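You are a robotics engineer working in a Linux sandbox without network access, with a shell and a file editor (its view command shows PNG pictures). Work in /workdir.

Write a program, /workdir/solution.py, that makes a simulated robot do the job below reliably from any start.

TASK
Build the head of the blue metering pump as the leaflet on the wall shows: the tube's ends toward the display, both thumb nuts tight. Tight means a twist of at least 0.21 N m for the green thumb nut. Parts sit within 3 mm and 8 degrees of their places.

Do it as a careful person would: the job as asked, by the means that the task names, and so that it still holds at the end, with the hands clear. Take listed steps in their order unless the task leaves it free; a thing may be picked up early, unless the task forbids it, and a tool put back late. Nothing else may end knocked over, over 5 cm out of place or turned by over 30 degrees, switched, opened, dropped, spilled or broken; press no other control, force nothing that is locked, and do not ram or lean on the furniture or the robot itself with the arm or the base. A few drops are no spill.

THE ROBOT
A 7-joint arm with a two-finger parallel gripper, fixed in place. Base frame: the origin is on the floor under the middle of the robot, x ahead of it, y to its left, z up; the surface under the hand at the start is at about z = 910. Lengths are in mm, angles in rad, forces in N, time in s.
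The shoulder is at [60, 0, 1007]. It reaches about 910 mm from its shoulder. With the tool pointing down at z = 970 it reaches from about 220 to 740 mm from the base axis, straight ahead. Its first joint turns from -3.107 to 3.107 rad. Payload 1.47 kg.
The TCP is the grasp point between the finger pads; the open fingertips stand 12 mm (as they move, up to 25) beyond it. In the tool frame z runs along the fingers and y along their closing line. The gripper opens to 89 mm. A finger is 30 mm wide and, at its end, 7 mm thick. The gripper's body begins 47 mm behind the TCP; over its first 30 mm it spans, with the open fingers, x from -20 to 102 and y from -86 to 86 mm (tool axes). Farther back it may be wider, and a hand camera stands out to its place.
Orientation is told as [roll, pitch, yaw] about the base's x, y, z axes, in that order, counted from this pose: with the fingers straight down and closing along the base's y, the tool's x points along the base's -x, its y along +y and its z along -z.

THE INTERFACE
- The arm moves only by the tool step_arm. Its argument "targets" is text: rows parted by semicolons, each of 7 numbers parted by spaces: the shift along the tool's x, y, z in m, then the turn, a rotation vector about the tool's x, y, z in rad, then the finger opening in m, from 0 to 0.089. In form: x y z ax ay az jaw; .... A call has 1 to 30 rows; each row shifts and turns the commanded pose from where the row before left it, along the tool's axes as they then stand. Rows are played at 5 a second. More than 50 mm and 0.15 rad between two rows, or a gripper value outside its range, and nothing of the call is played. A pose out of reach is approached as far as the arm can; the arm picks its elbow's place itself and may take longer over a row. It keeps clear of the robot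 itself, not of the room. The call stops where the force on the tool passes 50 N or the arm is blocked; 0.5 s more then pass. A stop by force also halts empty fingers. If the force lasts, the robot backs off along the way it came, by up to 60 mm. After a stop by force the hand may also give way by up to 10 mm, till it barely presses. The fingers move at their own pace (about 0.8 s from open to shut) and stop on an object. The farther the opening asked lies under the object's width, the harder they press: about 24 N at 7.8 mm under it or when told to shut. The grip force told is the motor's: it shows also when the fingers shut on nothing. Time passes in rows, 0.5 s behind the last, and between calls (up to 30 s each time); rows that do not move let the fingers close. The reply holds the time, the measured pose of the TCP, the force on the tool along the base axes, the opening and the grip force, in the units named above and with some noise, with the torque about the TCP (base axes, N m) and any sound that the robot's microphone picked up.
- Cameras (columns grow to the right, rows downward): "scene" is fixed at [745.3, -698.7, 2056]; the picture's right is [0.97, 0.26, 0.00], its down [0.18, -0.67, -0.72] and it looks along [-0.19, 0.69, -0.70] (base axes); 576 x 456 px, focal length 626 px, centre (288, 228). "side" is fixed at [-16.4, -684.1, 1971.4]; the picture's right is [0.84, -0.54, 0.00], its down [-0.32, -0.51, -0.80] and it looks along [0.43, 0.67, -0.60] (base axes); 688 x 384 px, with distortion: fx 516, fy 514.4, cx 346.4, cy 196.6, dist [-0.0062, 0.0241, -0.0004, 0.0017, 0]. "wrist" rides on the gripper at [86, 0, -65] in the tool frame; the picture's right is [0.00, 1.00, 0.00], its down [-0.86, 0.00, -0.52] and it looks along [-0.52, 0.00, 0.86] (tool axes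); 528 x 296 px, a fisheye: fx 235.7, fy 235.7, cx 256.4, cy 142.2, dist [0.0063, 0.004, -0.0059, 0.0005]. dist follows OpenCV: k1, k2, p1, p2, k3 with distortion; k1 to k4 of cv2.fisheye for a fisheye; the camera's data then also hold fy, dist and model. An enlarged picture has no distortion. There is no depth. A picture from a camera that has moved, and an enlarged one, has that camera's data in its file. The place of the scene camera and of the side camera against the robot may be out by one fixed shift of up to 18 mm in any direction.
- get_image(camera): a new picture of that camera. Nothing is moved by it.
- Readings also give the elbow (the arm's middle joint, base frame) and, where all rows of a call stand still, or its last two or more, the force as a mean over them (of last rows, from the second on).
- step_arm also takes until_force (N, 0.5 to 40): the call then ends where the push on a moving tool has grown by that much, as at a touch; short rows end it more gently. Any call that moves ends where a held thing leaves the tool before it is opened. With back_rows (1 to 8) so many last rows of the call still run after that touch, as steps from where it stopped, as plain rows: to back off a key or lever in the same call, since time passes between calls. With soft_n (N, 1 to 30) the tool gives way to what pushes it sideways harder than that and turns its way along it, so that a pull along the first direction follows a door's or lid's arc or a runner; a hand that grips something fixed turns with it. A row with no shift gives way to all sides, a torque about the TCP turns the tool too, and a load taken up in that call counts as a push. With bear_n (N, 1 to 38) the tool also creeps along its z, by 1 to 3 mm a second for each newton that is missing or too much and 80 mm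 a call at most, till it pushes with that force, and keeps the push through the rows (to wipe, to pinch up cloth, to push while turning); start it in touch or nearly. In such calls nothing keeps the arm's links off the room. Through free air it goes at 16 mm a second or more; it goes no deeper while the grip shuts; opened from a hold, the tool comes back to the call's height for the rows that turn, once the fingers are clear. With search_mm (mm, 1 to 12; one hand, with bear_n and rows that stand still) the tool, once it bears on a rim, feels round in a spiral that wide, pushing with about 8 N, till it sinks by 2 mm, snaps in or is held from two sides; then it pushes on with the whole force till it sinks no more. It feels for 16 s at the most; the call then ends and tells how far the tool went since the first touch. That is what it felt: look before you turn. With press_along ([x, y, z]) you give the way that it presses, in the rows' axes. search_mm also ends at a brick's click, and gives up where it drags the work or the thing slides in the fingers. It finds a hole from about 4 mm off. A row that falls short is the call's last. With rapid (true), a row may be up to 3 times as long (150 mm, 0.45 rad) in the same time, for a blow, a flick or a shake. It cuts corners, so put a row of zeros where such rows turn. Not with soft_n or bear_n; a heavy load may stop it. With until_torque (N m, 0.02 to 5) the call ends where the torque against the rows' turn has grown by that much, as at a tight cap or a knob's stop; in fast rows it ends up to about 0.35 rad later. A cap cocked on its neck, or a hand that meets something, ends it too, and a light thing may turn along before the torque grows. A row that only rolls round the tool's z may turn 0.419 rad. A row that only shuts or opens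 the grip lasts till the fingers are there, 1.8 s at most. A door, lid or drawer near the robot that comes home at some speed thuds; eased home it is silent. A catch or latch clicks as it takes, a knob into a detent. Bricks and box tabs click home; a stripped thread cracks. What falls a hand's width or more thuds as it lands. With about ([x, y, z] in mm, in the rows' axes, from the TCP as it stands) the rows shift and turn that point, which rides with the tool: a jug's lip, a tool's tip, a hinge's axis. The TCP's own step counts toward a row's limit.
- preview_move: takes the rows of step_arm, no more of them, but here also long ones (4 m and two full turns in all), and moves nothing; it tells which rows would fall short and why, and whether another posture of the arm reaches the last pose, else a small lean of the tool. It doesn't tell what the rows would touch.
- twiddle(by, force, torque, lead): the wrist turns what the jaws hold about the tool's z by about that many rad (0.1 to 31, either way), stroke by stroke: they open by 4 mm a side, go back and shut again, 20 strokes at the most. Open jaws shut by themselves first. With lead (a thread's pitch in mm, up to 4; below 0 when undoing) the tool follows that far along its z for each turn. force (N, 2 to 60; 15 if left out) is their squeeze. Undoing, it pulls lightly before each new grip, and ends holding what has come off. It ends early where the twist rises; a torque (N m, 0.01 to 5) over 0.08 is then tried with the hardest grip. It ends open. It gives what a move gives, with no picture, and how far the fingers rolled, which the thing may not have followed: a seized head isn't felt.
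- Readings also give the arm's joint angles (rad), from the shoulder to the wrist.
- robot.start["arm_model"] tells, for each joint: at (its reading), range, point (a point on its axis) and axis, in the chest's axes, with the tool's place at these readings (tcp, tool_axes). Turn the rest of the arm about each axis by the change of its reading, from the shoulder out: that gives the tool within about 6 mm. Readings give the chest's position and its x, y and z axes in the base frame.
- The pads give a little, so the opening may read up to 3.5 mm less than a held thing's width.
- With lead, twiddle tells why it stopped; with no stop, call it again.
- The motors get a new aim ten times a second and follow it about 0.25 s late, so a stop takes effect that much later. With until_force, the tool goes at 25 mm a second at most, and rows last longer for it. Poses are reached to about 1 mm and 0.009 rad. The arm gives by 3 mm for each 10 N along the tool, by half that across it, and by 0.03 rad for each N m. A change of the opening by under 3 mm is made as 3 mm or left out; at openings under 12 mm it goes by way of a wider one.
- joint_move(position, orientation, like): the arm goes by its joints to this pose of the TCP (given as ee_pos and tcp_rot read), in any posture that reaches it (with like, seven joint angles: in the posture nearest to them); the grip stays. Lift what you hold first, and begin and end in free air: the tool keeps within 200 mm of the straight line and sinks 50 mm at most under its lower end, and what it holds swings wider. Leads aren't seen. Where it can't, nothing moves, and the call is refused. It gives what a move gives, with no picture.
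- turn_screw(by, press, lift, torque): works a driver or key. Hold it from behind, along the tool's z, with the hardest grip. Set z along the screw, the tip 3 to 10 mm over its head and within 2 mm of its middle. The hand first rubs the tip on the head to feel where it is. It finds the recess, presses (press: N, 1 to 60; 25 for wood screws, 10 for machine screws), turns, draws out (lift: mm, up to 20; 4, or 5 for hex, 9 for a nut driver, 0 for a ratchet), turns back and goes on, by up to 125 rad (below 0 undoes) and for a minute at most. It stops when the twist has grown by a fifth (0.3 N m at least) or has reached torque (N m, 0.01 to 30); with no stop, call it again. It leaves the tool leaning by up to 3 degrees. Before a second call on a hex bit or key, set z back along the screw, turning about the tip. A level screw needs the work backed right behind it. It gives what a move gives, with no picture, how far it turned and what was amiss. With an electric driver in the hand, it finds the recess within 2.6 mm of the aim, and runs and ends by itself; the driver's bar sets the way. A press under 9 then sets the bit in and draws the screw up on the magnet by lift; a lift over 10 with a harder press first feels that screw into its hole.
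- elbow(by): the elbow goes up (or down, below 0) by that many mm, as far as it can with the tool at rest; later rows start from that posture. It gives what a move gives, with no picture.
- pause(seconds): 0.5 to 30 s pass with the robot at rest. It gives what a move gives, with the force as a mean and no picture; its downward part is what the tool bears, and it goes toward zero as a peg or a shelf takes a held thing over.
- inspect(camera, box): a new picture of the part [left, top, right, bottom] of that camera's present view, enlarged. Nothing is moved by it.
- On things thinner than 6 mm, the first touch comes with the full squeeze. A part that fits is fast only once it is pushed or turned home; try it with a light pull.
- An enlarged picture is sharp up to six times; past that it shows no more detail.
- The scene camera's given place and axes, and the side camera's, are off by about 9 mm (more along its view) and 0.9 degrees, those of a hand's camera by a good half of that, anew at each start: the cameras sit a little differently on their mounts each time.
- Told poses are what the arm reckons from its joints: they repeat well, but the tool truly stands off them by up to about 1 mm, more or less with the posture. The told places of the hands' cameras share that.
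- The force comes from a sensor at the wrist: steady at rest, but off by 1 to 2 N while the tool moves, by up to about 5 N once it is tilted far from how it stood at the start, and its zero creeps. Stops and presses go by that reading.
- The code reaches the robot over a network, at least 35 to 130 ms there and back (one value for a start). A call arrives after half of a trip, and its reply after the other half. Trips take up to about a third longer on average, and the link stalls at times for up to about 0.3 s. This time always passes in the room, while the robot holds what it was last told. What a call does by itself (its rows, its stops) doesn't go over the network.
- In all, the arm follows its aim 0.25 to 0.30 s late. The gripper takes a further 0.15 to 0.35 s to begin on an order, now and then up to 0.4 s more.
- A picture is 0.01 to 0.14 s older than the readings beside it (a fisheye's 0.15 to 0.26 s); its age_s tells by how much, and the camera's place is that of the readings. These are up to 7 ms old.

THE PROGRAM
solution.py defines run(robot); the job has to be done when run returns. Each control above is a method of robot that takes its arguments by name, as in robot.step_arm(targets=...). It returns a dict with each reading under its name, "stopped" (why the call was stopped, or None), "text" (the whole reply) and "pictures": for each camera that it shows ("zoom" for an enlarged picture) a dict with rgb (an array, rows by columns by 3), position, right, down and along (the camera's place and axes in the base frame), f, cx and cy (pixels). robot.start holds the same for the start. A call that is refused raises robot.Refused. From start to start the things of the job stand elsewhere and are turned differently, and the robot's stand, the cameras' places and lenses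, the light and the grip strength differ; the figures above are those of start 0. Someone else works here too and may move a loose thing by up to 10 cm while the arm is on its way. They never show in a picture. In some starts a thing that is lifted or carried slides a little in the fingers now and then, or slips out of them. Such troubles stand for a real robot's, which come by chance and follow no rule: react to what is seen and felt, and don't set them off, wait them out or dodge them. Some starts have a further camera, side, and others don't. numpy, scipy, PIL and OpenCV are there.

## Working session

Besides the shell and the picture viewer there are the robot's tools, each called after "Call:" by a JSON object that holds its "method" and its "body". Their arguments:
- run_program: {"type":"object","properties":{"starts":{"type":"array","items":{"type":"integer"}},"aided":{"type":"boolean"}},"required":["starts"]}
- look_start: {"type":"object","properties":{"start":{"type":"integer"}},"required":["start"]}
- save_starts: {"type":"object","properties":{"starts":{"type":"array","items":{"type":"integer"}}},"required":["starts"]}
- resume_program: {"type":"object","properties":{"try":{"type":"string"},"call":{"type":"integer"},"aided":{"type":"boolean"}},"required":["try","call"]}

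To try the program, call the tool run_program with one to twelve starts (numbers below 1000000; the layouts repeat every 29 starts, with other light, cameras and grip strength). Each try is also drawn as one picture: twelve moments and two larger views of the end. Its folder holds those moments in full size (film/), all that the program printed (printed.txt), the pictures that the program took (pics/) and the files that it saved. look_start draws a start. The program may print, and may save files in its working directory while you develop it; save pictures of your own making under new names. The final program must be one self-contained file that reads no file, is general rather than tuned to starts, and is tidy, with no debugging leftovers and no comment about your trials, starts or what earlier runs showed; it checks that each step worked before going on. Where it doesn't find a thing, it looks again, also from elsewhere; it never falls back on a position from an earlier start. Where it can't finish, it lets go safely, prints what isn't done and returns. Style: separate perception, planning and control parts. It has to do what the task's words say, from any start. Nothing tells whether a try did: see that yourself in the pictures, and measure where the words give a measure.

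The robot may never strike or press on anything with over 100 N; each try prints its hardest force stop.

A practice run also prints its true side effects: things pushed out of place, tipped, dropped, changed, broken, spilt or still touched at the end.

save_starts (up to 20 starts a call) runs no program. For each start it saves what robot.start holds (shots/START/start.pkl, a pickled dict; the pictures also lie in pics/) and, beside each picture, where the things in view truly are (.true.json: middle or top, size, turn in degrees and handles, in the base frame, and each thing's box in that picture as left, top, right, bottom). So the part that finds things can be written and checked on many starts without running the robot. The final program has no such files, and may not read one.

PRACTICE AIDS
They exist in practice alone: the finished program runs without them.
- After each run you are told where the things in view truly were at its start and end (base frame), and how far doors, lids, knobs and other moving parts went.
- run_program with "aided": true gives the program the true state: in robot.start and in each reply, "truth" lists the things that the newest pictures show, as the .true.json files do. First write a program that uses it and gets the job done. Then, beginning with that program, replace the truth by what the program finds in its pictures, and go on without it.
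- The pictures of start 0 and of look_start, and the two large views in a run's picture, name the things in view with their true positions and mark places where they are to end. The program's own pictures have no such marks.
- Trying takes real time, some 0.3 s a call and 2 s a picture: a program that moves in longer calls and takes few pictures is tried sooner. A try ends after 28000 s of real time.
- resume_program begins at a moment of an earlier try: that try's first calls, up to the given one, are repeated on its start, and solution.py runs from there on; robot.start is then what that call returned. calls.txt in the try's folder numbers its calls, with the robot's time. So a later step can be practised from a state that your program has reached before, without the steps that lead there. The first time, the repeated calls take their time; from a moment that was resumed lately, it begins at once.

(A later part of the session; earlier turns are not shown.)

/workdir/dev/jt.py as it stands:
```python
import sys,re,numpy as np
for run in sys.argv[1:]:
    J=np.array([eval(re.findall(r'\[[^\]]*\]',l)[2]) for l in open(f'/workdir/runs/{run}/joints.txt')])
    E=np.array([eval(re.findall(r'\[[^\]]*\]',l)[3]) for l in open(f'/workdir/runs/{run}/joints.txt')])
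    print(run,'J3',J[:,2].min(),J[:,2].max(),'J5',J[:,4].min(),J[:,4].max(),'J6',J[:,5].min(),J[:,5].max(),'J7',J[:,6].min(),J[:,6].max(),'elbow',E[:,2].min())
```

Call:
{"method": "run_program", "body": {"starts": [29,30,31,32,33,34,35,36,37,38,13,14]}}

```text
start 29: the program ran to its end; ended at 737 s after 259 calls; force stops 0; side effects: none; picture: runs/032_start29/film.png
truly, at the start (base frame, mm): yellow pump rotor middle [412.0, 350.0, 924.0], turned 43.0 degrees; pump roller middle [457.0, 104.0, 919.0], turned -21.0 degrees; pump roller middle [312.0, 78.0, 919.0], turned -62.0 degrees; pump roller middle [274.0, 333.0, 919.0], turned 169.0 degrees; pump roller middle [547.0, 19.0, 919.0], turned 140.0 degrees; red tube cassette middle [458.0, 492.0, 925.0], turned 81.0 degrees; clear pump cover middle [635.0, 305.0, 931.0], turned -92.0 degrees; green thumb nut middle [368.0, 218.0, 918.0], turned -67.0 degrees; green thumb nut middle [390.0, 138.0, 918.0], turned -67.0 degrees
truly, at the end (base frame, mm): yellow pump rotor middle [515.0, 220.0, 992.0], turned 0.0 degrees; pump roller middle [537.0, 221.0, 997.0], turned -47.0 degrees; pump roller middle [493.0, 220.0, 997.0], turned 151.0 degrees; pump roller middle [515.0, 199.0, 997.0], turned -168.0 degrees; pump roller middle [515.0, 242.0, 997.0], turned -105.0 degrees; red tube cassette middle [516.0, 220.0, 993.0], turned -90.0 degrees; clear pump cover middle [515.0, 221.0, 1011.0], turned -90.0 degrees; green thumb nut middle [515.0, 167.0, 1022.0], turned -108.0 degrees; green thumb nut middle [515.0, 273.0, 1022.0], turned 164.0 degrees; metering pump middle [515.0, 220.0, 971.0], turned -90.0 degrees; cover rest middle [635.0, 305.0, 919.0], turned -92.0 degrees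; medium measuring cylinder middle [750.0, 180.0, 1010.0], turned -90.0 degrees; kitchen scale tare button middle [714.0, 365.0, 929.0], slid to -0.0 (shut 0.0, open 2.0); leaflet middle [945.0, 335.0, 1285.0], turned -90.0 degrees; kitchen scale middle [800.0, 420.0, 919.0], turned -90.0 degrees; reagent bottle cap middle [900.0, 160.0, 1040.0], turned -98.0 degrees
truly, parts that move: kitchen scale tare button slides from 0 (shut) to 2 (open) mm: -0 at the start, -0 to -0 on the way, -0 at the end
rotor: it slipped out of the fingers | The pump head is built.

start 30: the program ran to its end; ended at 667 s after 212 calls; force stops 0; side effects: none; picture: runs/032_start30/film.png
truly, at the start (base frame, mm): yellow pump rotor middle [146.0, 487.0, 924.0], turned 25.0 degrees; pump roller middle [253.0, 541.0, 919.0], turned -35.0 degrees; pump roller middle [355.0, 319.0, 919.0], turned -131.0 degrees; pump roller middle [502.0, 268.0, 919.0], turned -103.0 degrees; pump roller middle [338.0, 257.0, 919.0], turned 52.0 degrees; red tube cassette middle [240.0, 334.0, 925.0], turned -130.0 degrees; clear pump cover middle [272.0, 666.0, 931.0], turned -65.0 degrees; green thumb nut middle [470.0, 196.0, 918.0], turned 86.0 degrees; green thumb nut middle [402.0, 560.0, 918.0], turned -25.0 degrees; metering pump middle [350.0, 449.0, 971.0], turned -45.0 degrees; dirty beaker middle [615.0, 276.0, 946.0], turned 15.0 degrees; medium measuring cylinder middle [544.0, 587.0, 1010.0], turned -45.0 degrees
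truly, at the end (base frame, mm): yellow pump rotor middle [350.0, 449.0, 992.0], turned 44.0 degrees; pump roller middle [335.0, 465.0, 997.0], turned -24.0 degrees; pump roller middle [366.0, 464.0, 997.0], turned -152.0 degrees; pump roller middle [365.0, 433.0, 997.0], turned 57.0 degrees; pump roller middle [335.0, 434.0, 997.0], turned 123.0 degrees; red tube cassette middle [351.0, 449.0, 993.0], turned -46.0 degrees; clear pump cover middle [350.0, 449.0, 1011.0], turned -46.0 degrees; green thumb nut middle [313.0, 487.0, 1022.0], turned 114.0 degrees; green thumb nut middle [387.0, 411.0, 1022.0], turned -29.0 degrees; metering pump middle [350.0, 449.0, 971.0], turned -45.0 degrees; medium measuring cylinder middle [544.0, 587.0, 1010.0], turned -45.0 degrees; cover rest middle [272.0, 666.0, 919.0], turned -65.0 degrees; kitchen scale tare button middle [388.0, 692.0, 929.0], slid to -0.0 (shut 0.0, open 2.0)
truly, parts that move: kitchen scale tare button slides from 0 (shut) to 2 (open) mm: -0 at the start, -0 to -0 on the way, -0 at the end
The pump head is built.

start 31: the program ran to its end; ended at 665 s after 213 calls; force stops 0; side effects: none; picture: runs/032_start31/film.png
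truly, at the start (base frame, mm): yellow pump rotor middle [9.0, 507.0, 924.0], turned 171.0 degrees; pump roller middle [435.0, 364.0, 919.0], turned -136.0 degrees; pump roller middle [143.0, 499.0, 919.0], turned -78.0 degrees; pump roller middle [258.0, 418.0, 919.0], turned -86.0 degrees; pump roller middle [175.0, 322.0, 919.0], turned 44.0 degrees; red tube cassette middle [66.0, 671.0, 925.0], turned -144.0 degrees; clear pump cover middle [192.0, 752.0, 931.0], turned -72.0 degrees; green thumb nut middle [246.0, 291.0, 918.0], turned -48.0 degrees; green thumb nut middle [139.0, 430.0, 918.0], turned 96.0 degrees; metering pump middle [244.0, 555.0, 971.0], turned -45.0 degrees
truly, at the end (base frame, mm): yellow pump rotor middle [244.0, 555.0, 992.0], turned -136.0 degrees; pump roller middle [259.0, 540.0, 997.0], turned 151.0 degrees; pump roller middle [259.0, 571.0, 997.0], turned 174.0 degrees; pump roller middle [228.0, 571.0, 997.0], turned -68.0 degrees; pump roller middle [228.0, 540.0, 997.0], turned 92.0 degrees; red tube cassette middle [245.0, 555.0, 993.0], turned -44.0 degrees; clear pump cover middle [244.0, 555.0, 1011.0], turned -45.0 degrees; green thumb nut middle [206.0, 593.0, 1022.0], turned -52.0 degrees; green thumb nut middle [281.0, 518.0, 1022.0], turned 41.0 degrees; metering pump middle [244.0, 555.0, 971.0], turned -45.0 degrees; cover rest middle [192.0, 752.0, 919.0], turned -72.0 degrees; medium measuring cylinder middle [438.0, 693.0, 1010.0], turned -45.0 degrees; kitchen scale tare button middle [282.0, 798.0, 929.0], slid to -0.0 (shut 0.0, open 2.0); dirty beaker middle [509.0, 382.0, 946.0], turned 15.0 degrees
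truly, parts that move: kitchen scale tare button slides from 0 (shut) to 2 (open) mm: -0 at the start, -0 to -0 on the way, -0 at the end; top wide drawer slides from 0 (shut) to 420 (open) mm: 0 at the start, 0 to 0 on the way, 0 at the end; middle wide drawer slides from 0 (shut) to 420 (open) mm: 0 at the start, 0 to 0 on the way, 0 at the end
The pump head is built.

start 32: the program ran to its end; ended at 690 s after 221 calls; force stops 0; side effects: none; picture: runs/032_start32/film.png
truly, at the start (base frame, mm): yellow pump rotor middle [418.0, 147.0, 924.0], turned -87.0 degrees; pump roller middle [397.0, 350.0, 919.0], turned 157.0 degrees; pump roller middle [522.0, 140.0, 919.0], turned -159.0 degrees; pump roller middle [395.0, 50.0, 919.0], turned -176.0 degrees; pump roller middle [475.0, 381.0, 919.0], turned 134.0 degrees; red tube cassette middle [448.0, 482.0, 925.0], turned -28.0 degrees; clear pump cover middle [593.0, 453.0, 931.0], turned -97.0 degrees; green thumb nut middle [678.0, 117.0, 918.0], turned 9.0 degrees; green thumb nut middle [584.0, 155.0, 918.0], turned 141.0 degrees; dirty beaker middle [580.0, -40.0, 946.0], turned -30.0 degrees; metering pump middle [515.0, 270.0, 971.0], turned -90.0 degrees
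truly, at the end (base frame, mm): yellow pump rotor middle [515.0, 270.0, 992.0], turned 91.0 degrees; pump roller middle [493.0, 269.0, 997.0], turned 71.0 degrees; pump roller middle [515.0, 292.0, 997.0], turned 14.0 degrees; pump roller middle [515.0, 248.0, 997.0], turned -84.0 degrees; pump roller middle [537.0, 270.0, 997.0], turned 103.0 degrees; red tube cassette middle [516.0, 270.0, 993.0], turned -90.0 degrees; clear pump cover middle [516.0, 270.0, 1011.0], turned -90.0 degrees; green thumb nut middle [515.0, 323.0, 1022.0], turned 31.0 degrees; green thumb nut middle [515.0, 217.0, 1022.0], turned 65.0 degrees; metering pump middle [515.0, 270.0, 971.0], turned -90.0 degrees; cover rest middle [593.0, 453.0, 919.0], turned -97.0 degrees; medium measuring cylinder middle [750.0, 230.0, 1010.0], turned -90.0 degrees; kitchen scale tare button middle [714.0, 415.0, 929.0], slid to -0.0 (shut 0.0, open 2.0); dirty beaker middle [580.0, -40.0, 946.0], turned -30.0 degrees; leaflet middle [945.0, 385.0, 1285.0], turned -90.0 degrees
truly, parts that move: kitchen scale tare button slides from 0 (shut) to 2 (open) mm: -0 at the start, -0 to -0 on the way, -0 at the end
The pump head is built.

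start 33: the program ran to its end; ended at 723 s after 260 calls; force stops 0; side effects: none; picture: runs/032_start33/film.png
truly, at the start (base frame, mm): yellow pump rotor middle [309.0, 296.0, 924.0], turned 25.0 degrees; pump roller middle [289.0, 380.0, 919.0], turned 73.0 degrees; pump roller middle [379.0, 101.0, 919.0], turned 178.0 degrees; pump roller middle [495.0, -9.0, 919.0], turned -100.0 degrees; pump roller middle [366.0, 165.0, 919.0], turned -168.0 degrees; red tube cassette middle [398.0, 442.0, 925.0], turned 94.0 degrees; clear pump cover middle [570.0, 411.0, 931.0], turned -79.0 degrees; green thumb nut middle [584.0, 266.0, 918.0], turned -69.0 degrees; green thumb nut middle [364.0, -50.0, 918.0], turned 111.0 degrees; dirty beaker middle [530.0, -90.0, 946.0], turned -30.0 degrees
truly, at the end (base frame, mm): yellow pump rotor middle [465.0, 219.0, 992.0], turned 90.0 degrees; pump roller middle [443.0, 220.0, 997.0], turned 76.0 degrees; pump roller middle [465.0, 241.0, 997.0], turned 27.0 degrees; pump roller middle [465.0, 198.0, 997.0], turned -43.0 degrees; pump roller middle [487.0, 219.0, 997.0], turned 77.0 degrees; red tube cassette middle [466.0, 220.0, 993.0], turned -90.0 degrees; clear pump cover middle [466.0, 220.0, 1011.0], turned -91.0 degrees; green thumb nut middle [465.0, 167.0, 1022.0], turned -59.0 degrees; green thumb nut middle [465.0, 273.0, 1022.0], turned 121.0 degrees; metering pump middle [465.0, 220.0, 971.0], turned -90.0 degrees; medium measuring cylinder middle [700.0, 180.0, 1010.0], turned -90.0 degrees; cover rest middle [570.0, 411.0, 919.0], turned -79.0 degrees; kitchen scale tare button middle [664.0, 365.0, 929.0], slid to -0.0 (shut 0.0, open 2.0); leaflet middle [895.0, 335.0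, 1285.0], turned -90.0 degrees; kitchen scale middle [750.0, 420.0, 919.0], turned -90.0 degrees; reagent bottle cap middle [850.0, 160.0, 1040.0], turned -98.0 degrees
truly, parts that move: kitchen scale tare button slides from 0 (shut) to 2 (open) mm: -0 at the start, -0 to -0 on the way, -0 at the end; top wide drawer slides from 0 (shut) to 420 (open) mm: 0 at the start, 0 to 0 on the way, 0 at the end; middle wide drawer slides from 0 (shut) to 420 (open) mm: 0 at the start, 0 to 0 on the way, 0 at the end
roller: it is not between the fingers | The pump head is built.

start 34: the program ran to its end; ended at 682 s after 217 calls; force stops 0; side effects: none; picture: runs/032_start34/film.png
truly, at the start (base frame, mm): yellow pump rotor middle [323.0, 462.0, 924.0], turned 113.0 degrees; pump roller middle [394.0, 355.0, 919.0], turned -143.0 degrees; pump roller middle [417.0, 53.0, 919.0], turned 3.0 degrees; pump roller middle [391.0, 261.0, 919.0], turned -3.0 degrees; pump roller middle [334.0, 225.0, 919.0], turned 166.0 degrees; red tube cassette middle [468.0, 468.0, 925.0], turned 33.0 degrees; clear pump cover middle [611.0, 444.0, 931.0], turned -96.0 degrees; green thumb nut middle [368.0, 123.0, 918.0], turned -28.0 degrees; green thumb nut middle [531.0, 123.0, 918.0], turned 90.0 degrees; metering pump middle [515.0, 270.0, 971.0], turned -90.0 degrees; cover rest middle [611.0, 444.0, 919.0], turned -96.0 degrees
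truly, at the end (base frame, mm): yellow pump rotor middle [515.0, 270.0, 992.0], turned -179.0 degrees; pump roller middle [514.0, 292.0, 997.0], turned 160.0 degrees; pump roller middle [515.0, 249.0, 997.0], turned 96.0 degrees; pump roller middle [536.0, 271.0, 997.0], turned -87.0 degrees; pump roller middle [493.0, 270.0, 997.0], turned -165.0 degrees; red tube cassette middle [515.0, 270.0, 993.0], turned -89.0 degrees; clear pump cover middle [515.0, 270.0, 1011.0], turned -89.0 degrees; green thumb nut middle [514.0, 323.0, 1022.0], turned -15.0 degrees; green thumb nut middle [515.0, 217.0, 1022.0], turned 170.0 degrees; metering pump middle [514.0, 270.0, 971.0], turned -90.0 degrees; cover rest middle [611.0, 444.0, 919.0], turned -96.0 degrees; medium measuring cylinder middle [750.0, 230.0, 1010.0], turned -90.0 degrees; kitchen scale tare button middle [714.0, 415.0, 929.0], slid to -0.0 (shut 0.0, open 2.0); dirty beaker middle [580.0, -40.0, 946.0], turned -30.0 degrees; leaflet middle [945.0, 385.0, 1285.0], turned -90.0 degrees
truly, parts that move: kitchen scale tare button slides from 0 (shut) to 2 (open) mm: -0 at the start, -0 to -0 on the way, -0 at the end
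The pump head is built.

start 35: the program ran to its end; ended at 666 s after 221 calls; force stops 0; side effects: none; picture: runs/032_start35/film.png
truly, at the start (base frame, mm): yellow pump rotor middle [295.0, 271.0, 924.0], turned 84.0 degrees; pump roller middle [353.0, 205.0, 919.0], turned -10.0 degrees; pump roller middle [464.0, 10.0, 919.0], turned -142.0 degrees; pump roller middle [375.0, 247.0, 919.0], turned 69.0 degrees; pump roller middle [331.0, 85.0, 919.0], turned -104.0 degrees; red tube cassette middle [494.0, 395.0, 925.0], turned -115.0 degrees; clear pump cover middle [641.0, 264.0, 931.0], turned -92.0 degrees; green thumb nut middle [637.0, 39.0, 918.0], turned 68.0 degrees; green thumb nut middle [419.0, 98.0, 918.0], turned -111.0 degrees; metering pump middle [515.0, 170.0, 971.0], turned -90.0 degrees; cover rest middle [641.0, 264.0, 919.0], turned -92.0 degrees; medium measuring cylinder middle [750.0, 130.0, 1010.0], turned -90.0 degrees; kitchen scale tare button middle [714.0, 315.0, 929.0], slid to -0.0 (shut 0.0, open 2.0)
truly, at the end (base frame, mm): yellow pump rotor middle [515.0, 170.0, 992.0], turned 90.0 degrees; pump roller middle [515.0, 192.0, 997.0], turned 12.0 degrees; pump roller middle [493.0, 170.0, 997.0], turned -77.0 degrees; pump roller middle [537.0, 170.0, 997.0], turned 107.0 degrees; pump roller middle [516.0, 148.0, 997.0], turned 14.0 degrees; red tube cassette middle [516.0, 170.0, 993.0], turned -90.0 degrees; clear pump cover middle [515.0, 170.0, 1011.0], turned -89.0 degrees; green thumb nut middle [515.0, 223.0, 1022.0], turned 80.0 degrees; green thumb nut middle [515.0, 117.0, 1022.0], turned -103.0 degrees; metering pump middle [515.0, 170.0, 971.0], turned -90.0 degrees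; cover rest middle [641.0, 264.0, 919.0], turned -92.0 degrees; medium measuring cylinder middle [750.0, 130.0, 1010.0], turned -90.0 degrees; kitchen scale tare button middle [714.0, 315.0, 929.0], slid to -0.0 (shut 0.0, open 2.0); leaflet middle [945.0, 285.0, 1285.0], turned -90.0 degrees; kitchen scale middle [800.0, 370.0, 919.0], turned -90.0 degrees; reagent bottle cap middle [900.0, 110.0, 1040.0], turned -98.0 degrees
truly, parts that move: kitchen scale tare button slides from 0 (shut) to 2 (open) mm: -0 at the start, -0 to -0 on the way, -0 at the end
The pump head is built.

start 36: the program ran to its end; ended at 728 s after 254 calls; force stops 0; side effects: none; picture: runs/032_start36/film.png
truly, at the start (base frame, mm): yellow pump rotor middle [337.0, 421.0, 924.0], turned -147.0 degrees; pump roller middle [549.0, 82.0, 919.0], turned -166.0 degrees; pump roller middle [350.0, 113.0, 919.0], turned -87.0 degrees; pump roller middle [473.0, 137.0, 919.0], turned 104.0 degrees; pump roller middle [333.0, 152.0, 919.0], turned 137.0 degrees; red tube cassette middle [476.0, 461.0, 925.0], turned -96.0 degrees; clear pump cover middle [604.0, 438.0, 931.0], turned -77.0 degrees; green thumb nut middle [402.0, 281.0, 918.0], turned -59.0 degrees; green thumb nut middle [650.0, 217.0, 918.0], turned -106.0 degrees; metering pump middle [515.0, 270.0, 971.0], turned -90.0 degrees
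truly, at the end (base frame, mm): yellow pump rotor middle [515.0, 270.0, 992.0], turned -179.0 degrees; pump roller middle [515.0, 292.0, 997.0], turned -74.0 degrees; pump roller middle [516.0, 247.0, 997.0], turned -16.0 degrees; pump roller middle [537.0, 270.0, 997.0], turned -104.0 degrees; pump roller middle [493.0, 269.0, 997.0], turned -106.0 degrees; red tube cassette middle [516.0, 269.0, 993.0], turned -90.0 degrees; clear pump cover middle [515.0, 270.0, 1011.0], turned -90.0 degrees; green thumb nut middle [515.0, 217.0, 1022.0], turned 135.0 degrees; green thumb nut middle [515.0, 323.0, 1022.0], turned -125.0 degrees; metering pump middle [515.0, 270.0, 971.0], turned -90.0 degrees; cover rest middle [604.0, 438.0, 919.0], turned -77.0 degrees; medium measuring cylinder middle [750.0, 230.0, 1010.0], turned -90.0 degrees; kitchen scale tare button middle [714.0, 415.0, 929.0], slid to -0.0 (shut 0.0, open 2.0); dirty beaker middle [580.0, -40.0, 946.0], turned -30.0 degrees; leaflet middle [945.0, 385.0, 1285.0], turned -90.0 degrees
truly, parts that move: kitchen scale tare button slides from 0 (shut) to 2 (open) mm: -0 at the start, -0 to -0 on the way, -0 at the end
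cover: it slipped out of the fingers | The pump head is built.

start 37: the program ran to its end; ended at 915 s after 517 calls; force stops 0; side effects: none; picture: runs/032_start37/film.png
truly, at the start (base frame, mm): yellow pump rotor middle [333.0, 249.0, 924.0], turned 72.0 degrees; pump roller middle [330.0, 136.0, 919.0], turned -150.0 degrees; pump roller middle [460.0, 52.0, 919.0], turned -143.0 degrees; pump roller middle [351.0, 178.0, 919.0], turned 173.0 degrees; pump roller middle [548.0, 18.0, 919.0], turned -65.0 degrees; red tube cassette middle [473.0, 427.0, 925.0], turned 10.0 degrees; clear pump cover middle [614.0, 354.0, 931.0], turned -108.0 degrees; green thumb nut middle [611.0, -8.0, 918.0], turned 45.0 degrees; green thumb nut middle [392.0, 116.0, 918.0], turned -168.0 degrees
truly, at the end (base frame, mm): yellow pump rotor middle [515.0, 169.0, 992.0], turned 90.0 degrees; pump roller middle [515.0, 192.0, 997.0], turned -90.0 degrees; pump roller middle [494.0, 2.0, 919.0], turned 153.0 degrees; pump roller middle [537.0, 170.0, 997.0], turned 170.0 degrees; pump roller middle [483.0, -16.0, 919.0], turned 171.0 degrees; red tube cassette middle [473.0, 427.0, 925.0], turned 10.0 degrees; clear pump cover middle [614.0, 354.0, 931.0], turned -108.0 degrees; green thumb nut middle [611.0, -8.0, 918.0], turned 45.0 degrees; green thumb nut middle [392.0, 116.0, 918.0], turned -168.0 degrees; metering pump middle [515.0, 170.0, 971.0], turned -90.0 degrees; medium measuring cylinder middle [750.0, 130.0, 1010.0], turned -90.0 degrees; cover rest middle [614.0, 354.0, 919.0], turned -108.0 degrees; kitchen scale tare button middle [714.0, 315.0, 929.0], slid to -0.0 (shut 0.0, open 2.0); dirty beaker middle [580.0,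 -140.0, 946.0], turned -30.0 degrees; reagent bottle cap middle [900.0, 110.0, 1040.0], turned -98.0 degrees
truly, parts that move: kitchen scale tare button slides from 0 (shut) to 2 (open) mm: -0 at the start, -0 to -0 on the way, -0 at the end; middle wide drawer slides from 0 (shut) to 420 (open) mm: 0 at the start, 0 to 0 on the way, 0 at the end
roller: it slipped out of the fingers | roller: it had toppled, so it was turned first | roller: it is not between the fingers | roller: it slipped out of the fingers | roller: none was found | roller: none was found | roller: none was found | roller: none was found | roller: none was found | roller: none was found | roller: none was found | roller: none was found | Not done: roller, roller, cassette, cover, thumb nut, thumb

start 38: the program ran to its end; ended at 723 s after 250 calls; force stops 0; side effects: none; picture: runs/032_start38/film.png
truly, at the start (base frame, mm): yellow pump rotor middle [302.0, 310.0, 924.0], turned 98.0 degrees; pump roller middle [382.0, -96.0, 919.0], turned -11.0 degrees; pump roller middle [317.0, 6.0, 919.0], turned 180.0 degrees; pump roller middle [403.0, 192.0, 919.0], turned -141.0 degrees; pump roller middle [357.0, 67.0, 919.0], turned -172.0 degrees; red tube cassette middle [462.0, 312.0, 925.0], turned -149.0 degrees; clear pump cover middle [594.0, 346.0, 931.0], turned -93.0 degrees; green thumb nut middle [368.0, -155.0, 918.0], turned 120.0 degrees; green thumb nut middle [334.0, -48.0, 918.0], turned 154.0 degrees; cover rest middle [594.0, 346.0, 919.0], turned -93.0 degrees; metering pump middle [515.0, 120.0, 971.0], turned -90.0 degrees
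truly, at the end (base frame, mm): yellow pump rotor middle [515.0, 120.0, 992.0], turned 90.0 degrees; pump roller middle [515.0, 98.0, 997.0], turned 132.0 degrees; pump roller middle [515.0, 142.0, 997.0], turned 31.0 degrees; pump roller middle [494.0, 120.0, 997.0], turned -30.0 degrees; pump roller middle [537.0, 120.0, 997.0], turned -76.0 degrees; red tube cassette middle [516.0, 121.0, 993.0], turned -90.0 degrees; clear pump cover middle [515.0, 120.0, 1011.0], turned 90.0 degrees; green thumb nut middle [515.0, 173.0, 1022.0], turned 162.0 degrees; green thumb nut middle [515.0, 67.0, 1022.0], turned 16.0 degrees; metering pump middle [515.0, 120.0, 971.0], turned -90.0 degrees; medium measuring cylinder middle [750.0, 80.0, 1010.0], turned -90.0 degrees; cover rest middle [594.0, 346.0, 919.0], turned -93.0 degrees; kitchen scale tare button middle [714.0, 265.0, 929.0], slid to -0.0 (shut 0.0, open 2.0); leaflet middle [945.0, 235.0, 1285.0], turned -90.0 degrees; kitchen scale middle [800.0, 320.0, 919.0], turned -90.0 degrees; reagent bottle cap middle [900.0, 60.0, 1040.0], turned -98.0 degrees
truly, parts that move: kitchen scale tare button slides from 0 (shut) to 2 (open) mm: -0 at the start, -0 to -0 on the way, -0 at the end; top wide drawer slides from 0 (shut) to 420 (open) mm: 0 at the start, 0 to 0 on the way, 0 at the end; middle wide drawer slides from 0 (shut) to 420 (open) mm: 0 at the start, 0 to 0 on the way, 0 at the end
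roller: it is no longer where it lay | The pump head is built.

start 13: the program ran to its end; ended at 653 s after 213 calls; force stops 0; side effects: none; picture: runs/032_start13/film.png
truly, at the start (base frame, mm): yellow pump rotor middle [277.0, 109.0, 924.0], turned -106.0 degrees; pump roller middle [404.0, 76.0, 919.0], turned -127.0 degrees; pump roller middle [351.0, 282.0, 919.0], turned -109.0 degrees; pump roller middle [268.0, 240.0, 919.0], turned 165.0 degrees; pump roller middle [371.0, -18.0, 919.0], turned 8.0 degrees; red tube cassette middle [325.0, 446.0, 925.0], turned -3.0 degrees; clear pump cover middle [557.0, 433.0, 931.0], turned -82.0 degrees; green thumb nut middle [610.0, 295.0, 918.0], turned 59.0 degrees; green thumb nut middle [318.0, -30.0, 918.0], turned -39.0 degrees; metering pump middle [465.0, 220.0, 971.0], turned -90.0 degrees; dirty beaker middle [530.0, -90.0, 946.0], turned -30.0 degrees
truly, at the end (base frame, mm): yellow pump rotor middle [465.0, 220.0, 992.0], turned -90.0 degrees; pump roller middle [465.0, 242.0, 997.0], turned 49.0 degrees; pump roller middle [486.0, 220.0, 997.0], turned 138.0 degrees; pump roller middle [443.0, 220.0, 997.0], turned 165.0 degrees; pump roller middle [465.0, 198.0, 997.0], turned 102.0 degrees; red tube cassette middle [466.0, 219.0, 993.0], turned -90.0 degrees; clear pump cover middle [465.0, 220.0, 1011.0], turned 90.0 degrees; green thumb nut middle [464.0, 167.0, 1022.0], turned 44.0 degrees; green thumb nut middle [465.0, 273.0, 1022.0], turned -140.0 degrees; metering pump middle [465.0, 220.0, 971.0], turned -90.0 degrees; medium measuring cylinder middle [700.0, 180.0, 1010.0], turned -90.0 degrees; cover rest middle [557.0, 433.0, 919.0], turned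 -82.0 degrees; kitchen scale tare button middle [664.0, 365.0, 929.0], slid to -0.0 (shut 0.0, open 2.0); leaflet middle [895.0, 335.0, 1285.0], turned -90.0 degrees; kitchen scale middle [750.0, 420.0, 919.0], turned -90.0 degrees; reagent bottle cap middle [850.0, 160.0, 1040.0], turned -98.0 degrees
truly, parts that move: kitchen scale tare button slides from 0 (shut) to 2 (open) mm: -0 at the start, -0 to -0 on the way, -0 at the end
The pump head is built.

start 14: the program ran to its end; ended at 1146 s after 489 calls; force stops 0; side effects: none; picture: runs/032_start14/film.png
truly, at the start (base frame, mm): yellow pump rotor middle [385.0, 332.0, 924.0], turned -137.0 degrees; pump roller middle [332.0, -20.0, 919.0], turned -141.0 degrees; pump roller middle [368.0, -72.0, 919.0], turned 53.0 degrees; pump roller middle [511.0, -180.0, 919.0], turned -33.0 degrees; pump roller middle [334.0, 33.0, 919.0], turned -11.0 degrees; red tube cassette middle [331.0, 143.0, 925.0], turned 84.0 degrees; clear pump cover middle [597.0, 323.0, 931.0], turned -78.0 degrees; green thumb nut middle [752.0, 8.0, 918.0], turned 87.0 degrees; green thumb nut middle [674.0, -48.0, 918.0], turned -134.0 degrees; dirty beaker middle [580.0, -190.0, 946.0], turned -30.0 degrees
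truly, at the end (base frame, mm): yellow pump rotor middle [516.0, 120.0, 992.0], turned -90.0 degrees; pump roller middle [494.0, 120.0, 997.0], turned 17.0 degrees; pump roller middle [537.0, 120.0, 997.0], turned 140.0 degrees; pump roller middle [516.0, 141.0, 997.0], turned 56.0 degrees; pump roller middle [516.0, 98.0, 997.0], turned 165.0 degrees; red tube cassette middle [517.0, 120.0, 993.0], turned -90.0 degrees; clear pump cover middle [515.0, 121.0, 1011.0], turned 90.0 degrees; green thumb nut middle [515.0, 173.0, 1022.0], turned 46.0 degrees; green thumb nut middle [515.0, 67.0, 1022.0], turned -144.0 degrees; metering pump middle [515.0, 120.0, 971.0], turned -90.0 degrees; medium measuring cylinder middle [750.0, 80.0, 1010.0], turned -90.0 degrees; cover rest middle [597.0, 323.0, 919.0], turned -78.0 degrees; kitchen scale tare button middle [714.0, 265.0, 929.0], slid to -0.0 (shut 0.0, open 2.0); leaflet middle [945.0, 235.0, 1285.0], turned -90.0 degrees; kitchen scale middle [800.0, 320.0, 919.0], turned -90.0 degrees; reagent bottle cap middle [900.0, 60.0, 1040.0], turned -98.0 degrees
truly, parts that move: kitchen scale tare button slides from 0 (shut) to 2 (open) mm: -0 at the start, -0 to -0 on the way, -0 at the end; top wide drawer slides from 0 (shut) to 420 (open) mm: 0 at the start, 0 to 0 on the way, 0 at the end; middle wide drawer slides from 0 (shut) to 420 (open) mm: 0 at the start, 0 to 0 on the way, 0 at the end
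roller: it slipped out of the fingers | roller: it slipped out of the fingers | roller: it is not between the fingers | roller: it had toppled, so it was turned first | roller: it had toppled, so it was turned first | roller: it had toppled, so it was turned first | The pump head is built.
```

```bash
cd /workdir/runs && python3 ../dev/jt.py 032_start{29,30,31,33,36,37,38,14}; grep -c " elbo " 032_start*/log.txt | tr '\n' ' '; echo; sed -n '/install roller/,$p' 032_start37/log.txt | grep -v "calibrate\|fit: plate" | cut -c1-230 | sed -n '14,62p' | sed 's/; cas.*//'
```

```text
032_start29 J3 0.03 2.15 J5 -0.456 0.644 J6 0.574 1.936 J7 -2.503 2.635 elbow 1184.1
032_start30 J3 0.188 1.674 J5 -0.637 0.51 J6 0.588 1.937 J7 -1.82 2.658 elbow 1179.1
032_start31 J3 -0.251 1.285 J5 -0.679 0.347 J6 0.531 1.977 J7 -2.445 2.803 elbow 1154.9
032_start33 J3 -0.127 1.955 J5 -0.726 0.738 J6 0.648 1.899 J7 -2.707 3.061 elbow 1164.1
032_start36 J3 -0.127 2.389 J5 -0.157 1.009 J6 0.583 2.065 J7 -2.128 2.902 elbow 1167.9
032_start37 J3 -0.042 1.225 J5 -0.169 0.602 J6 0.623 1.869 J7 -1.944 1.869 elbow 1175.1
032_start38 J3 -0.677 0.909 J5 -0.318 0.538 J6 0.653 1.84 J7 -2.756 2.625 elbow 1182.0
032_start14 J3 -0.354 1.946 J5 -0.883 0.845 J6 0.635 2.489 J7 -2.4 3.061 elbow 1178.9
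032_start13/log.txt:3 032_start14/log.txt:3 032_start29/log.txt:1 032_start30/log.txt:1 032_start31/log.txt:1 032_start32/log.txt:1 032_start33/log.txt:3 032_start34/log.txt:2 032_start35/log.txt:3 032_start36/log.txt:1 032_start37/log.txt:0 032_start38/log.txt:0 
  #101 identify: roller off=[-4.26  8.07] at [540.12 124.2  987.2 ] tilt=90 agree=0.79
  #104 refine: roller off=[-0.01 -0.41  0.14] agree=0.82
#105 t=181.6 set_down  at [548.3 109.5 1007.9 y-62 l14]
roller: it had toppled, so it was turned first
#108 t=189.8 let_go  at [486.0 -14.6 939.3 y-120 l14]
#109 t=192.5 survey  at [487.4 -13.8 1209.3 y-120 l14]
  #144 map_bench: pump [514.6 169.7 977.5 y-0 l-0] rol[350.4 178.1 918.5 y-0 l0]; rol[329.5 136.2 918.5 y-0 l-0]; rol[547.9 18.6 918.5 y0 l0]; rol[492.6 2.1 919.0 y61 l90]
#144 t=229.3 install roller at [491.7 161.5 1123.7 y-51 l-0]
  #145 plan_transfer: hand=[547.9 18.6 942.8 y-135 l0] wind=0.75 head=310 room=15.0 seat=[536.6 169.8 1020.8 y-105 l0]
  #147 identify: roller off=[-0.46  0.14] at [547.43  18.69 918.59] tilt=0 agree=0.99
  #150 refine: roller off=[ 0.05  0.34 -0.02] agree=0.03
roller: it is not between the fingers
#150 t=257.1 let_go  at [547.6 19.2 943.0 y-135 l0]
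#151 t=259.8 survey  at [547.3 18.7 1210.5 y-135 l-0]
  #186 map_bench: pump [514.7 169.7 977.7 y-0 l-0] rol[350.7 178.1 918.7 y0 l-0]; rol[329.7 135.8 918.7 y0 l0]; rol[492.6 2.3 919.2 y63 l90]; rol[546.0 -39.5 918.7 y-0 l0]
#186 t=296.8 install roller at [491.0 161.3 1123.3 y-50 l0]
  #187 plan_transfer: hand=[350.7 178.1 943.0 y-120 l0] wind=0.50 head=402 room=15.0 seat=[536.7 169.7 1021.0 y-120 l0]
  #189 identify: roller off=[-0.06 -0.53] at [350.66 177.55 918.77] tilt=0 agree=1.00
  #192 refine: roller off=[-0.4   0.03  0.05] agree=0.79
#193 t=325.8 insert roller at [351.4 178.2 943.0 y-120 l-0]
  #196 find_in_hand: roller change=[-0.23 -0.5  -0.04] [ 0.   -0.05 -0.  ] agree=0.76
  #203 refine: roller off=[ 0.36  0.03 -0.02] agree=0.94
#203 t=339.9 install roller at [538.1 169.9 1083.1 y-120 l-0]
  #204 plan_transfer: hand=[329.7 135.8 943.0 y-150 l0] wind=0.06 head=418 room=15.0 seat=[514.7 191.6 1021.1 y-90 l0]
  #206 identify: roller off=[-0.16 -0.5 ] at [329.57 135.28 918.76] tilt=0 agree=0.99
  #209 refine: roller off=[-0.19  0.03  0.1 ] agree=0.77
#210 t=352.0 insert roller at [329.3 135.1 943.1 y-150 l-0]
  #213 find_in_hand: roller change=[-0.2  -0.34 -0.04] [ 0.01 -0.1   0.  ] agree=0.79
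  #220 refine: roller off=[0.32 0.21 0.02] agree=0.94
#220 t=366.2 install roller at [514.8 191.6 1082.4 y-90 l0]
  #221 plan_transfer: hand=[546.0 -39.5 943.0 y150 l-0] wind=-0.44 head=310 room=15.0 seat=[492.6 169.6 1020.9 y-120 l0]
  #223 identify: roller off=[-0.11 -0.46] at [545.87 -40.   918.75] tilt=0 agree=0.95
  #226 refine: roller off=[-0.27 -0.19  0.06] agree=0.73
#227 t=380.4 insert roller at [546.0 -40.1 943.2 y150 l-0]
  #228 t=385.1 step  STOP=stopped in row 20: the held thing left the tool  [492.3, 170.4, 1052.0] w=8.0 F=[-1.1, -0.7, 0.3]
roller: it slipped out of the fingers
#228 t=385.1 let_go  at [492.3 170.4 1052.0 y-120 l-0]
#229 t=387.1 survey  at [491.7 170.2 1209.2 y-120 l-0]
  #264 map_bench: pump [514.7 169.9 977.4 y-0 l-0] cas[472.9 425.8 924.5 y9 l-0]; cov[614.0 353.1 930.4 y72 l-0]; thu[392.2 115.9 917.4 y0 l0]; thu[611.1 -7.8 917.3 y-0 l-0]
#264 t=423.4 install roller at [491.0 160.4 1123.1 y-51 l0]
  #264 find_stray: None
roller: none was found
#264 t=423.4 let_go  at [491.0 160.4 1123.1 y-51 l0]
#265 t=449.1 survey  at [491.5 160.4 1210.2 y-51 l0]
  #300 map_bench: pump [514.6 169.4 977.5 y-0 l-0] cas[473.0 425.2 924.3 y9 l0]; cov[613.8 351.8 930.5 y72 l-0]; thu[391.7 115.7 917.4 y-0 l-0]; thu[610.1 -8.7 917.4 y0 l-0]
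#300 t=487.3 install roller at [491.0 160.8 1124.0 y-51 l0]
  #300 find_stray: None
roller: none was found
#300 t=487.3 let_go  at [491.0 160.8 1124.0 y-51 l0]
```

```bash
cd /workdir/runs && grep -B1 "left the tool" 032_start*/log.txt 023_start*/log.txt | grep -v "^--" | sed 's/STOP=stopped in//; s/: the held thing left the tool//; s/log.txt//' | cut -c1-150; echo; sed -n '/slipped/,$p' 032_start14/log.txt | grep -v "calibrate\|fit: plate\|survey\|find_in_hand\|let_go" | cut -c1-250 | sed 's/; cas.*//; s/pump \[[^]]*\]//' | sed -n '1,62p'
```

```text
032_start14/-#63 t=105.8 insert roller at [335.7 35.5 944.6 y60 l8]
032_start14/:  #64 t=109.9 step   row 16  [433.5, 75.4, 1027.9] w=9.5 F=[0.0, 0.0, 0.2]
032_start14/-#108 t=183.8 insert roller at [335.1 -19.7 944.4 y30 l8]
032_start14/:  #109 t=191.1 step   row 30  [504.4, 93.7, 1076.5] w=8.4 F=[0.0, 0.4, 0.3]
032_start29/-#44 t=67.5 insert rotor at [412.1 348.8 933.5 y-77 l0]
032_start29/:  #45 t=69.3 step   row 6  [437.9, 315.8, 1024.2] w=43.9 F=[-0.2, -0.1, 0.0]
032_start36/-#148 t=247.8 insert cover at [606.1 430.7 946.2 y-77 l17]
032_start36/:  #149 t=250.2 step   row 5  [593.3, 407.6, 1019.0] w=45.4 F=[-0.6, -0.1, 0.0]
032_start37/-#61 t=96.7 insert roller at [460.1 49.2 943.5 y-75 l8]
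032_start37/:  #62 t=100.3 step   row 15  [535.9, 167.3, 1053.7] w=9.5 F=[-0.3, -0.4, 0.3]
032_start37/-#227 t=380.4 insert roller at [546.0 -40.1 943.2 y150 l-0]
032_start37/:  #228 t=385.1 step   row 20  [492.3, 170.4, 1052.0] w=8.0 F=[-1.1, -0.7, 0.3]
023_start12/-#92 t=146.8 insert roller at [360.5 53.6 942.3 y151 l0]
023_start12/:  #93 t=149.2 step   row 9  [421.5, 83.1, 1023.1] w=8.4 F=[-0.2, -0.1, 0.4]

roller: it slipped out of the fingers
  #100 map_bench:  rol[386.3 80.8 919.2 y12 l90]; rol[331.9 -20.5 918.7 y-0 l0]; rol[368.4 -72.7 918.7 y0 l-0]; rol[511.3 -179.7 918.7 y0 l-0]
#100 t=149.7 install roller at [490.8 112.9 1124.3 y-56 l0]
  #101 plan_transfer: hand=[335.2 -18.6 943.7 y30 l9] wind=-2.55 head=408 room=15.0 seat=[535.3 116.3 1021.8 y-120 l9]
  #104 identify: roller off=[-0.55 -0.3 ] at [331.38 -20.82 918.76] tilt=0 agree=1.00
  #107 refine: roller off=[-0.1  -0.1   0.16] agree=0.92
#108 t=183.8 insert roller at [335.1 -19.7 944.4 y30 l8]
  #109 t=191.1 step  STOP=stopped in row 30: the held thing left the tool  [504.4, 93.7, 1076.5] w=8.4 F=[0.0, 0.4, 0.3]
roller: it slipped out of the fingers
  #145 map_bench:  rol[386.7 80.8 919.4 y12 l90]; rol[476.1 -37.6 919.4 y68 l90]; rol[368.4 -72.7 918.8 y-0 l0]; rol[511.5 -179.8 918.8 y0 l-0]
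#145 t=229.0 install roller at [491.1 112.8 1123.0 y-57 l-0]
  #146 plan_transfer: hand=[368.4 -72.7 943.1 y180 l-0] wind=0.23 head=412 room=15.0 seat=[537.1 119.6 1021.2 y-120 l0]
  #148 identify: roller off=[-0.17 -0.11] at [368.25 -72.78 918.93] tilt=0 agree=0.96
  #151 refine: roller off=[ 0.1  -0.69  0.01] agree=0.08
roller: it is not between the fingers
  #187 map_bench:  rol[386.4 80.7 919.3 y13 l90]; rol[476.4 -37.2 919.2 y64 l90]; rol[348.9 -122.7 918.7 y0 l-0]; rol[511.3 -179.4 918.7 y0 l0]
#187 t=296.6 install roller at [490.4 113.5 1123.9 y-57 l0]
  #188 plan_transfer: hand=[348.9 -122.7 943.0 y150 l-0] wind=-0.12 head=414 room=15.0 seat=[537.0 119.5 1021.0 y-120 l0]
  #190 identify: roller off=[ 0.27 -0.84] at [ 349.13 -123.56  918.8 ] tilt=0 agree=0.96
  #193 refine: roller off=[-0.2  -0.09  0.04] agree=0.73
#194 t=326.8 insert roller at [349.3 -123.9 943.4 y150 l-0]
  #204 refine: roller off=[-0.24  0.64 -0.07] agree=0.95
#204 t=342.3 install roller at [537.3 120.2 1082.8 y-120 l0]
  #205 plan_transfer: hand=[507.5 -179.4 943.8 y-180 l9] wind=0.38 head=352 room=11.9 seat=[515.6 137.4 1021.6 y-90 l9]
  #207 identify: roller off=[-0.08 -0.9 ] at [ 511.2  -180.26  918.72] tilt=0 agree=0.85
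  #210 refine: roller off=[ 0.19  0.01 -0.22] agree=0.73
#211 t=356.1 insert roller at [507.0 -180.7 944.1 y180 l9]
  #221 refine: roller off=[ 0.41 -0.39  0.1 ] agree=0.97
#221 t=371.8 install roller at [515.2 136.5 1084.1 y-90 l9]
  #222 plan_righting: hand=[394.4 82.5 938.5 y-167 l9] wind=-0.02 room=-0.4 land=[405.1 -58.7 938.5 y90 l9] wind=-1.40 room=15.0
  #224 identify: roller off=[-9.07 -2.  ] at [386.19  80.35 919.32] tilt=90 agree=0.87
  #227 refine: roller off=[ 0.49  0.13 -0.  ] agree=0.74
#228 t=388.0 set_down  at [394.4 82.0 938.8 y-170 l8]
roller: it had toppled, so it was turned first
  #233 t=400.7 elbo  STOP=None  [405.5, -59.0, 1209.7] w=30.4 F=[-0.1, 0.4, 0.0]
  #268 map_bench:  rol[476.7 -37.5 919.5 y69 l90]; rol[405.9 -50.0 919.5 y-92 l90]
#268 t=439.2 install roller at [491.3 112.8 1123.7 y-56 l-0]
  #269 plan_righting: hand=[472.0 -49.9 940.2 y-111 l43] wind=1.33 room=13.6 land=[490.9 -45.7 940.9 y150 l-32] wind=-0.42 room=15.0
  #271 identify: roller off=[-4.13 -9.54] at [476.41 -38.93 919.57] tilt=90 agree=0.72
  #274 refine: roller off=[0.23 0.12 0.1 ] agree=0.84
#275 t=466.1 set_down  at [471.1 -50.6 940.8 y-115 l43]
roller: it had toppled, so it was turned first
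  #314 map_bench:  rol[481.3 -39.7 919.4 y0 l0]; rol[405.9 -51.8 919.9 y-90 l90]
#314 t=515.4 install roller at [490.5 112.9 1124.0 y-56 l0]
  #315 plan_transfer: hand=[481.3 -39.7 943.7 y-180 l-0] wind=0.09 head=357 room=15.0 seat=[493.1 119.5 1021.7 y-120 l0]
  #317 identify: roller off=[ 0.4  -0.25] at [481.7  -39.96 919.41] tilt=0 agree=0.85
  #320 refine: roller off=[-0.06 -0.11  0.09] agree=0.69
#321 t=543.6 insert roller at [481.7 -40.5 943.9 y180 l0]
  #331 refine: roller off=[ 0.85  0.42 -0.12] agree=0.96
#331 t=557.8 install roller at [493.2 119.6 1083.1 y-120 l0]
  #332 plan_righting: hand=[406.0 -65.1 940.6 y-90 l43] wind=1.76 room=15.0 land=[422.3 -51.8 941.3 y180 l-32] wind=0.14 room=15.0
  #334 identify: roller off=[-0.73  9.96] at [405.3  -50.87 919.92] tilt=90 agree=0.71
  #337 refine: roller off=[ 0.02 -0.09 -0.02] agree=0.71
#338 t=571.0 set_down  at [405.9 -64.6 940.8 y-90 l43]
roller: it had toppled, so it was turned first
  #377 map_bench:  rol[408.8 -52.5 918.8 y-0 l-0]
#377 t=621.0 install roller at [491.0 113.5 1124.1 y-57 l0]
  #378 plan_transfer: hand=[408.8 -52.5 943.1 y180 l0] wind=0.15 head=396 room=15.0 seat=[515.1 97.6 1021.1 y-90 l-0]
  #380 identify: roller off=[-0.14 -0.76] at [408.66 -53.26 918.95] tilt=0 agree=0.92
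  #383 refine: roller off=[ 0.36 -0.09  0.03] agree=0.73
#384 t=648.2 insert roller at [409.0 -54.1 943.0 y-180 l0]
  #394 refine: roller off=[ 0.34 -0.2   0.04] agree=0.92
```

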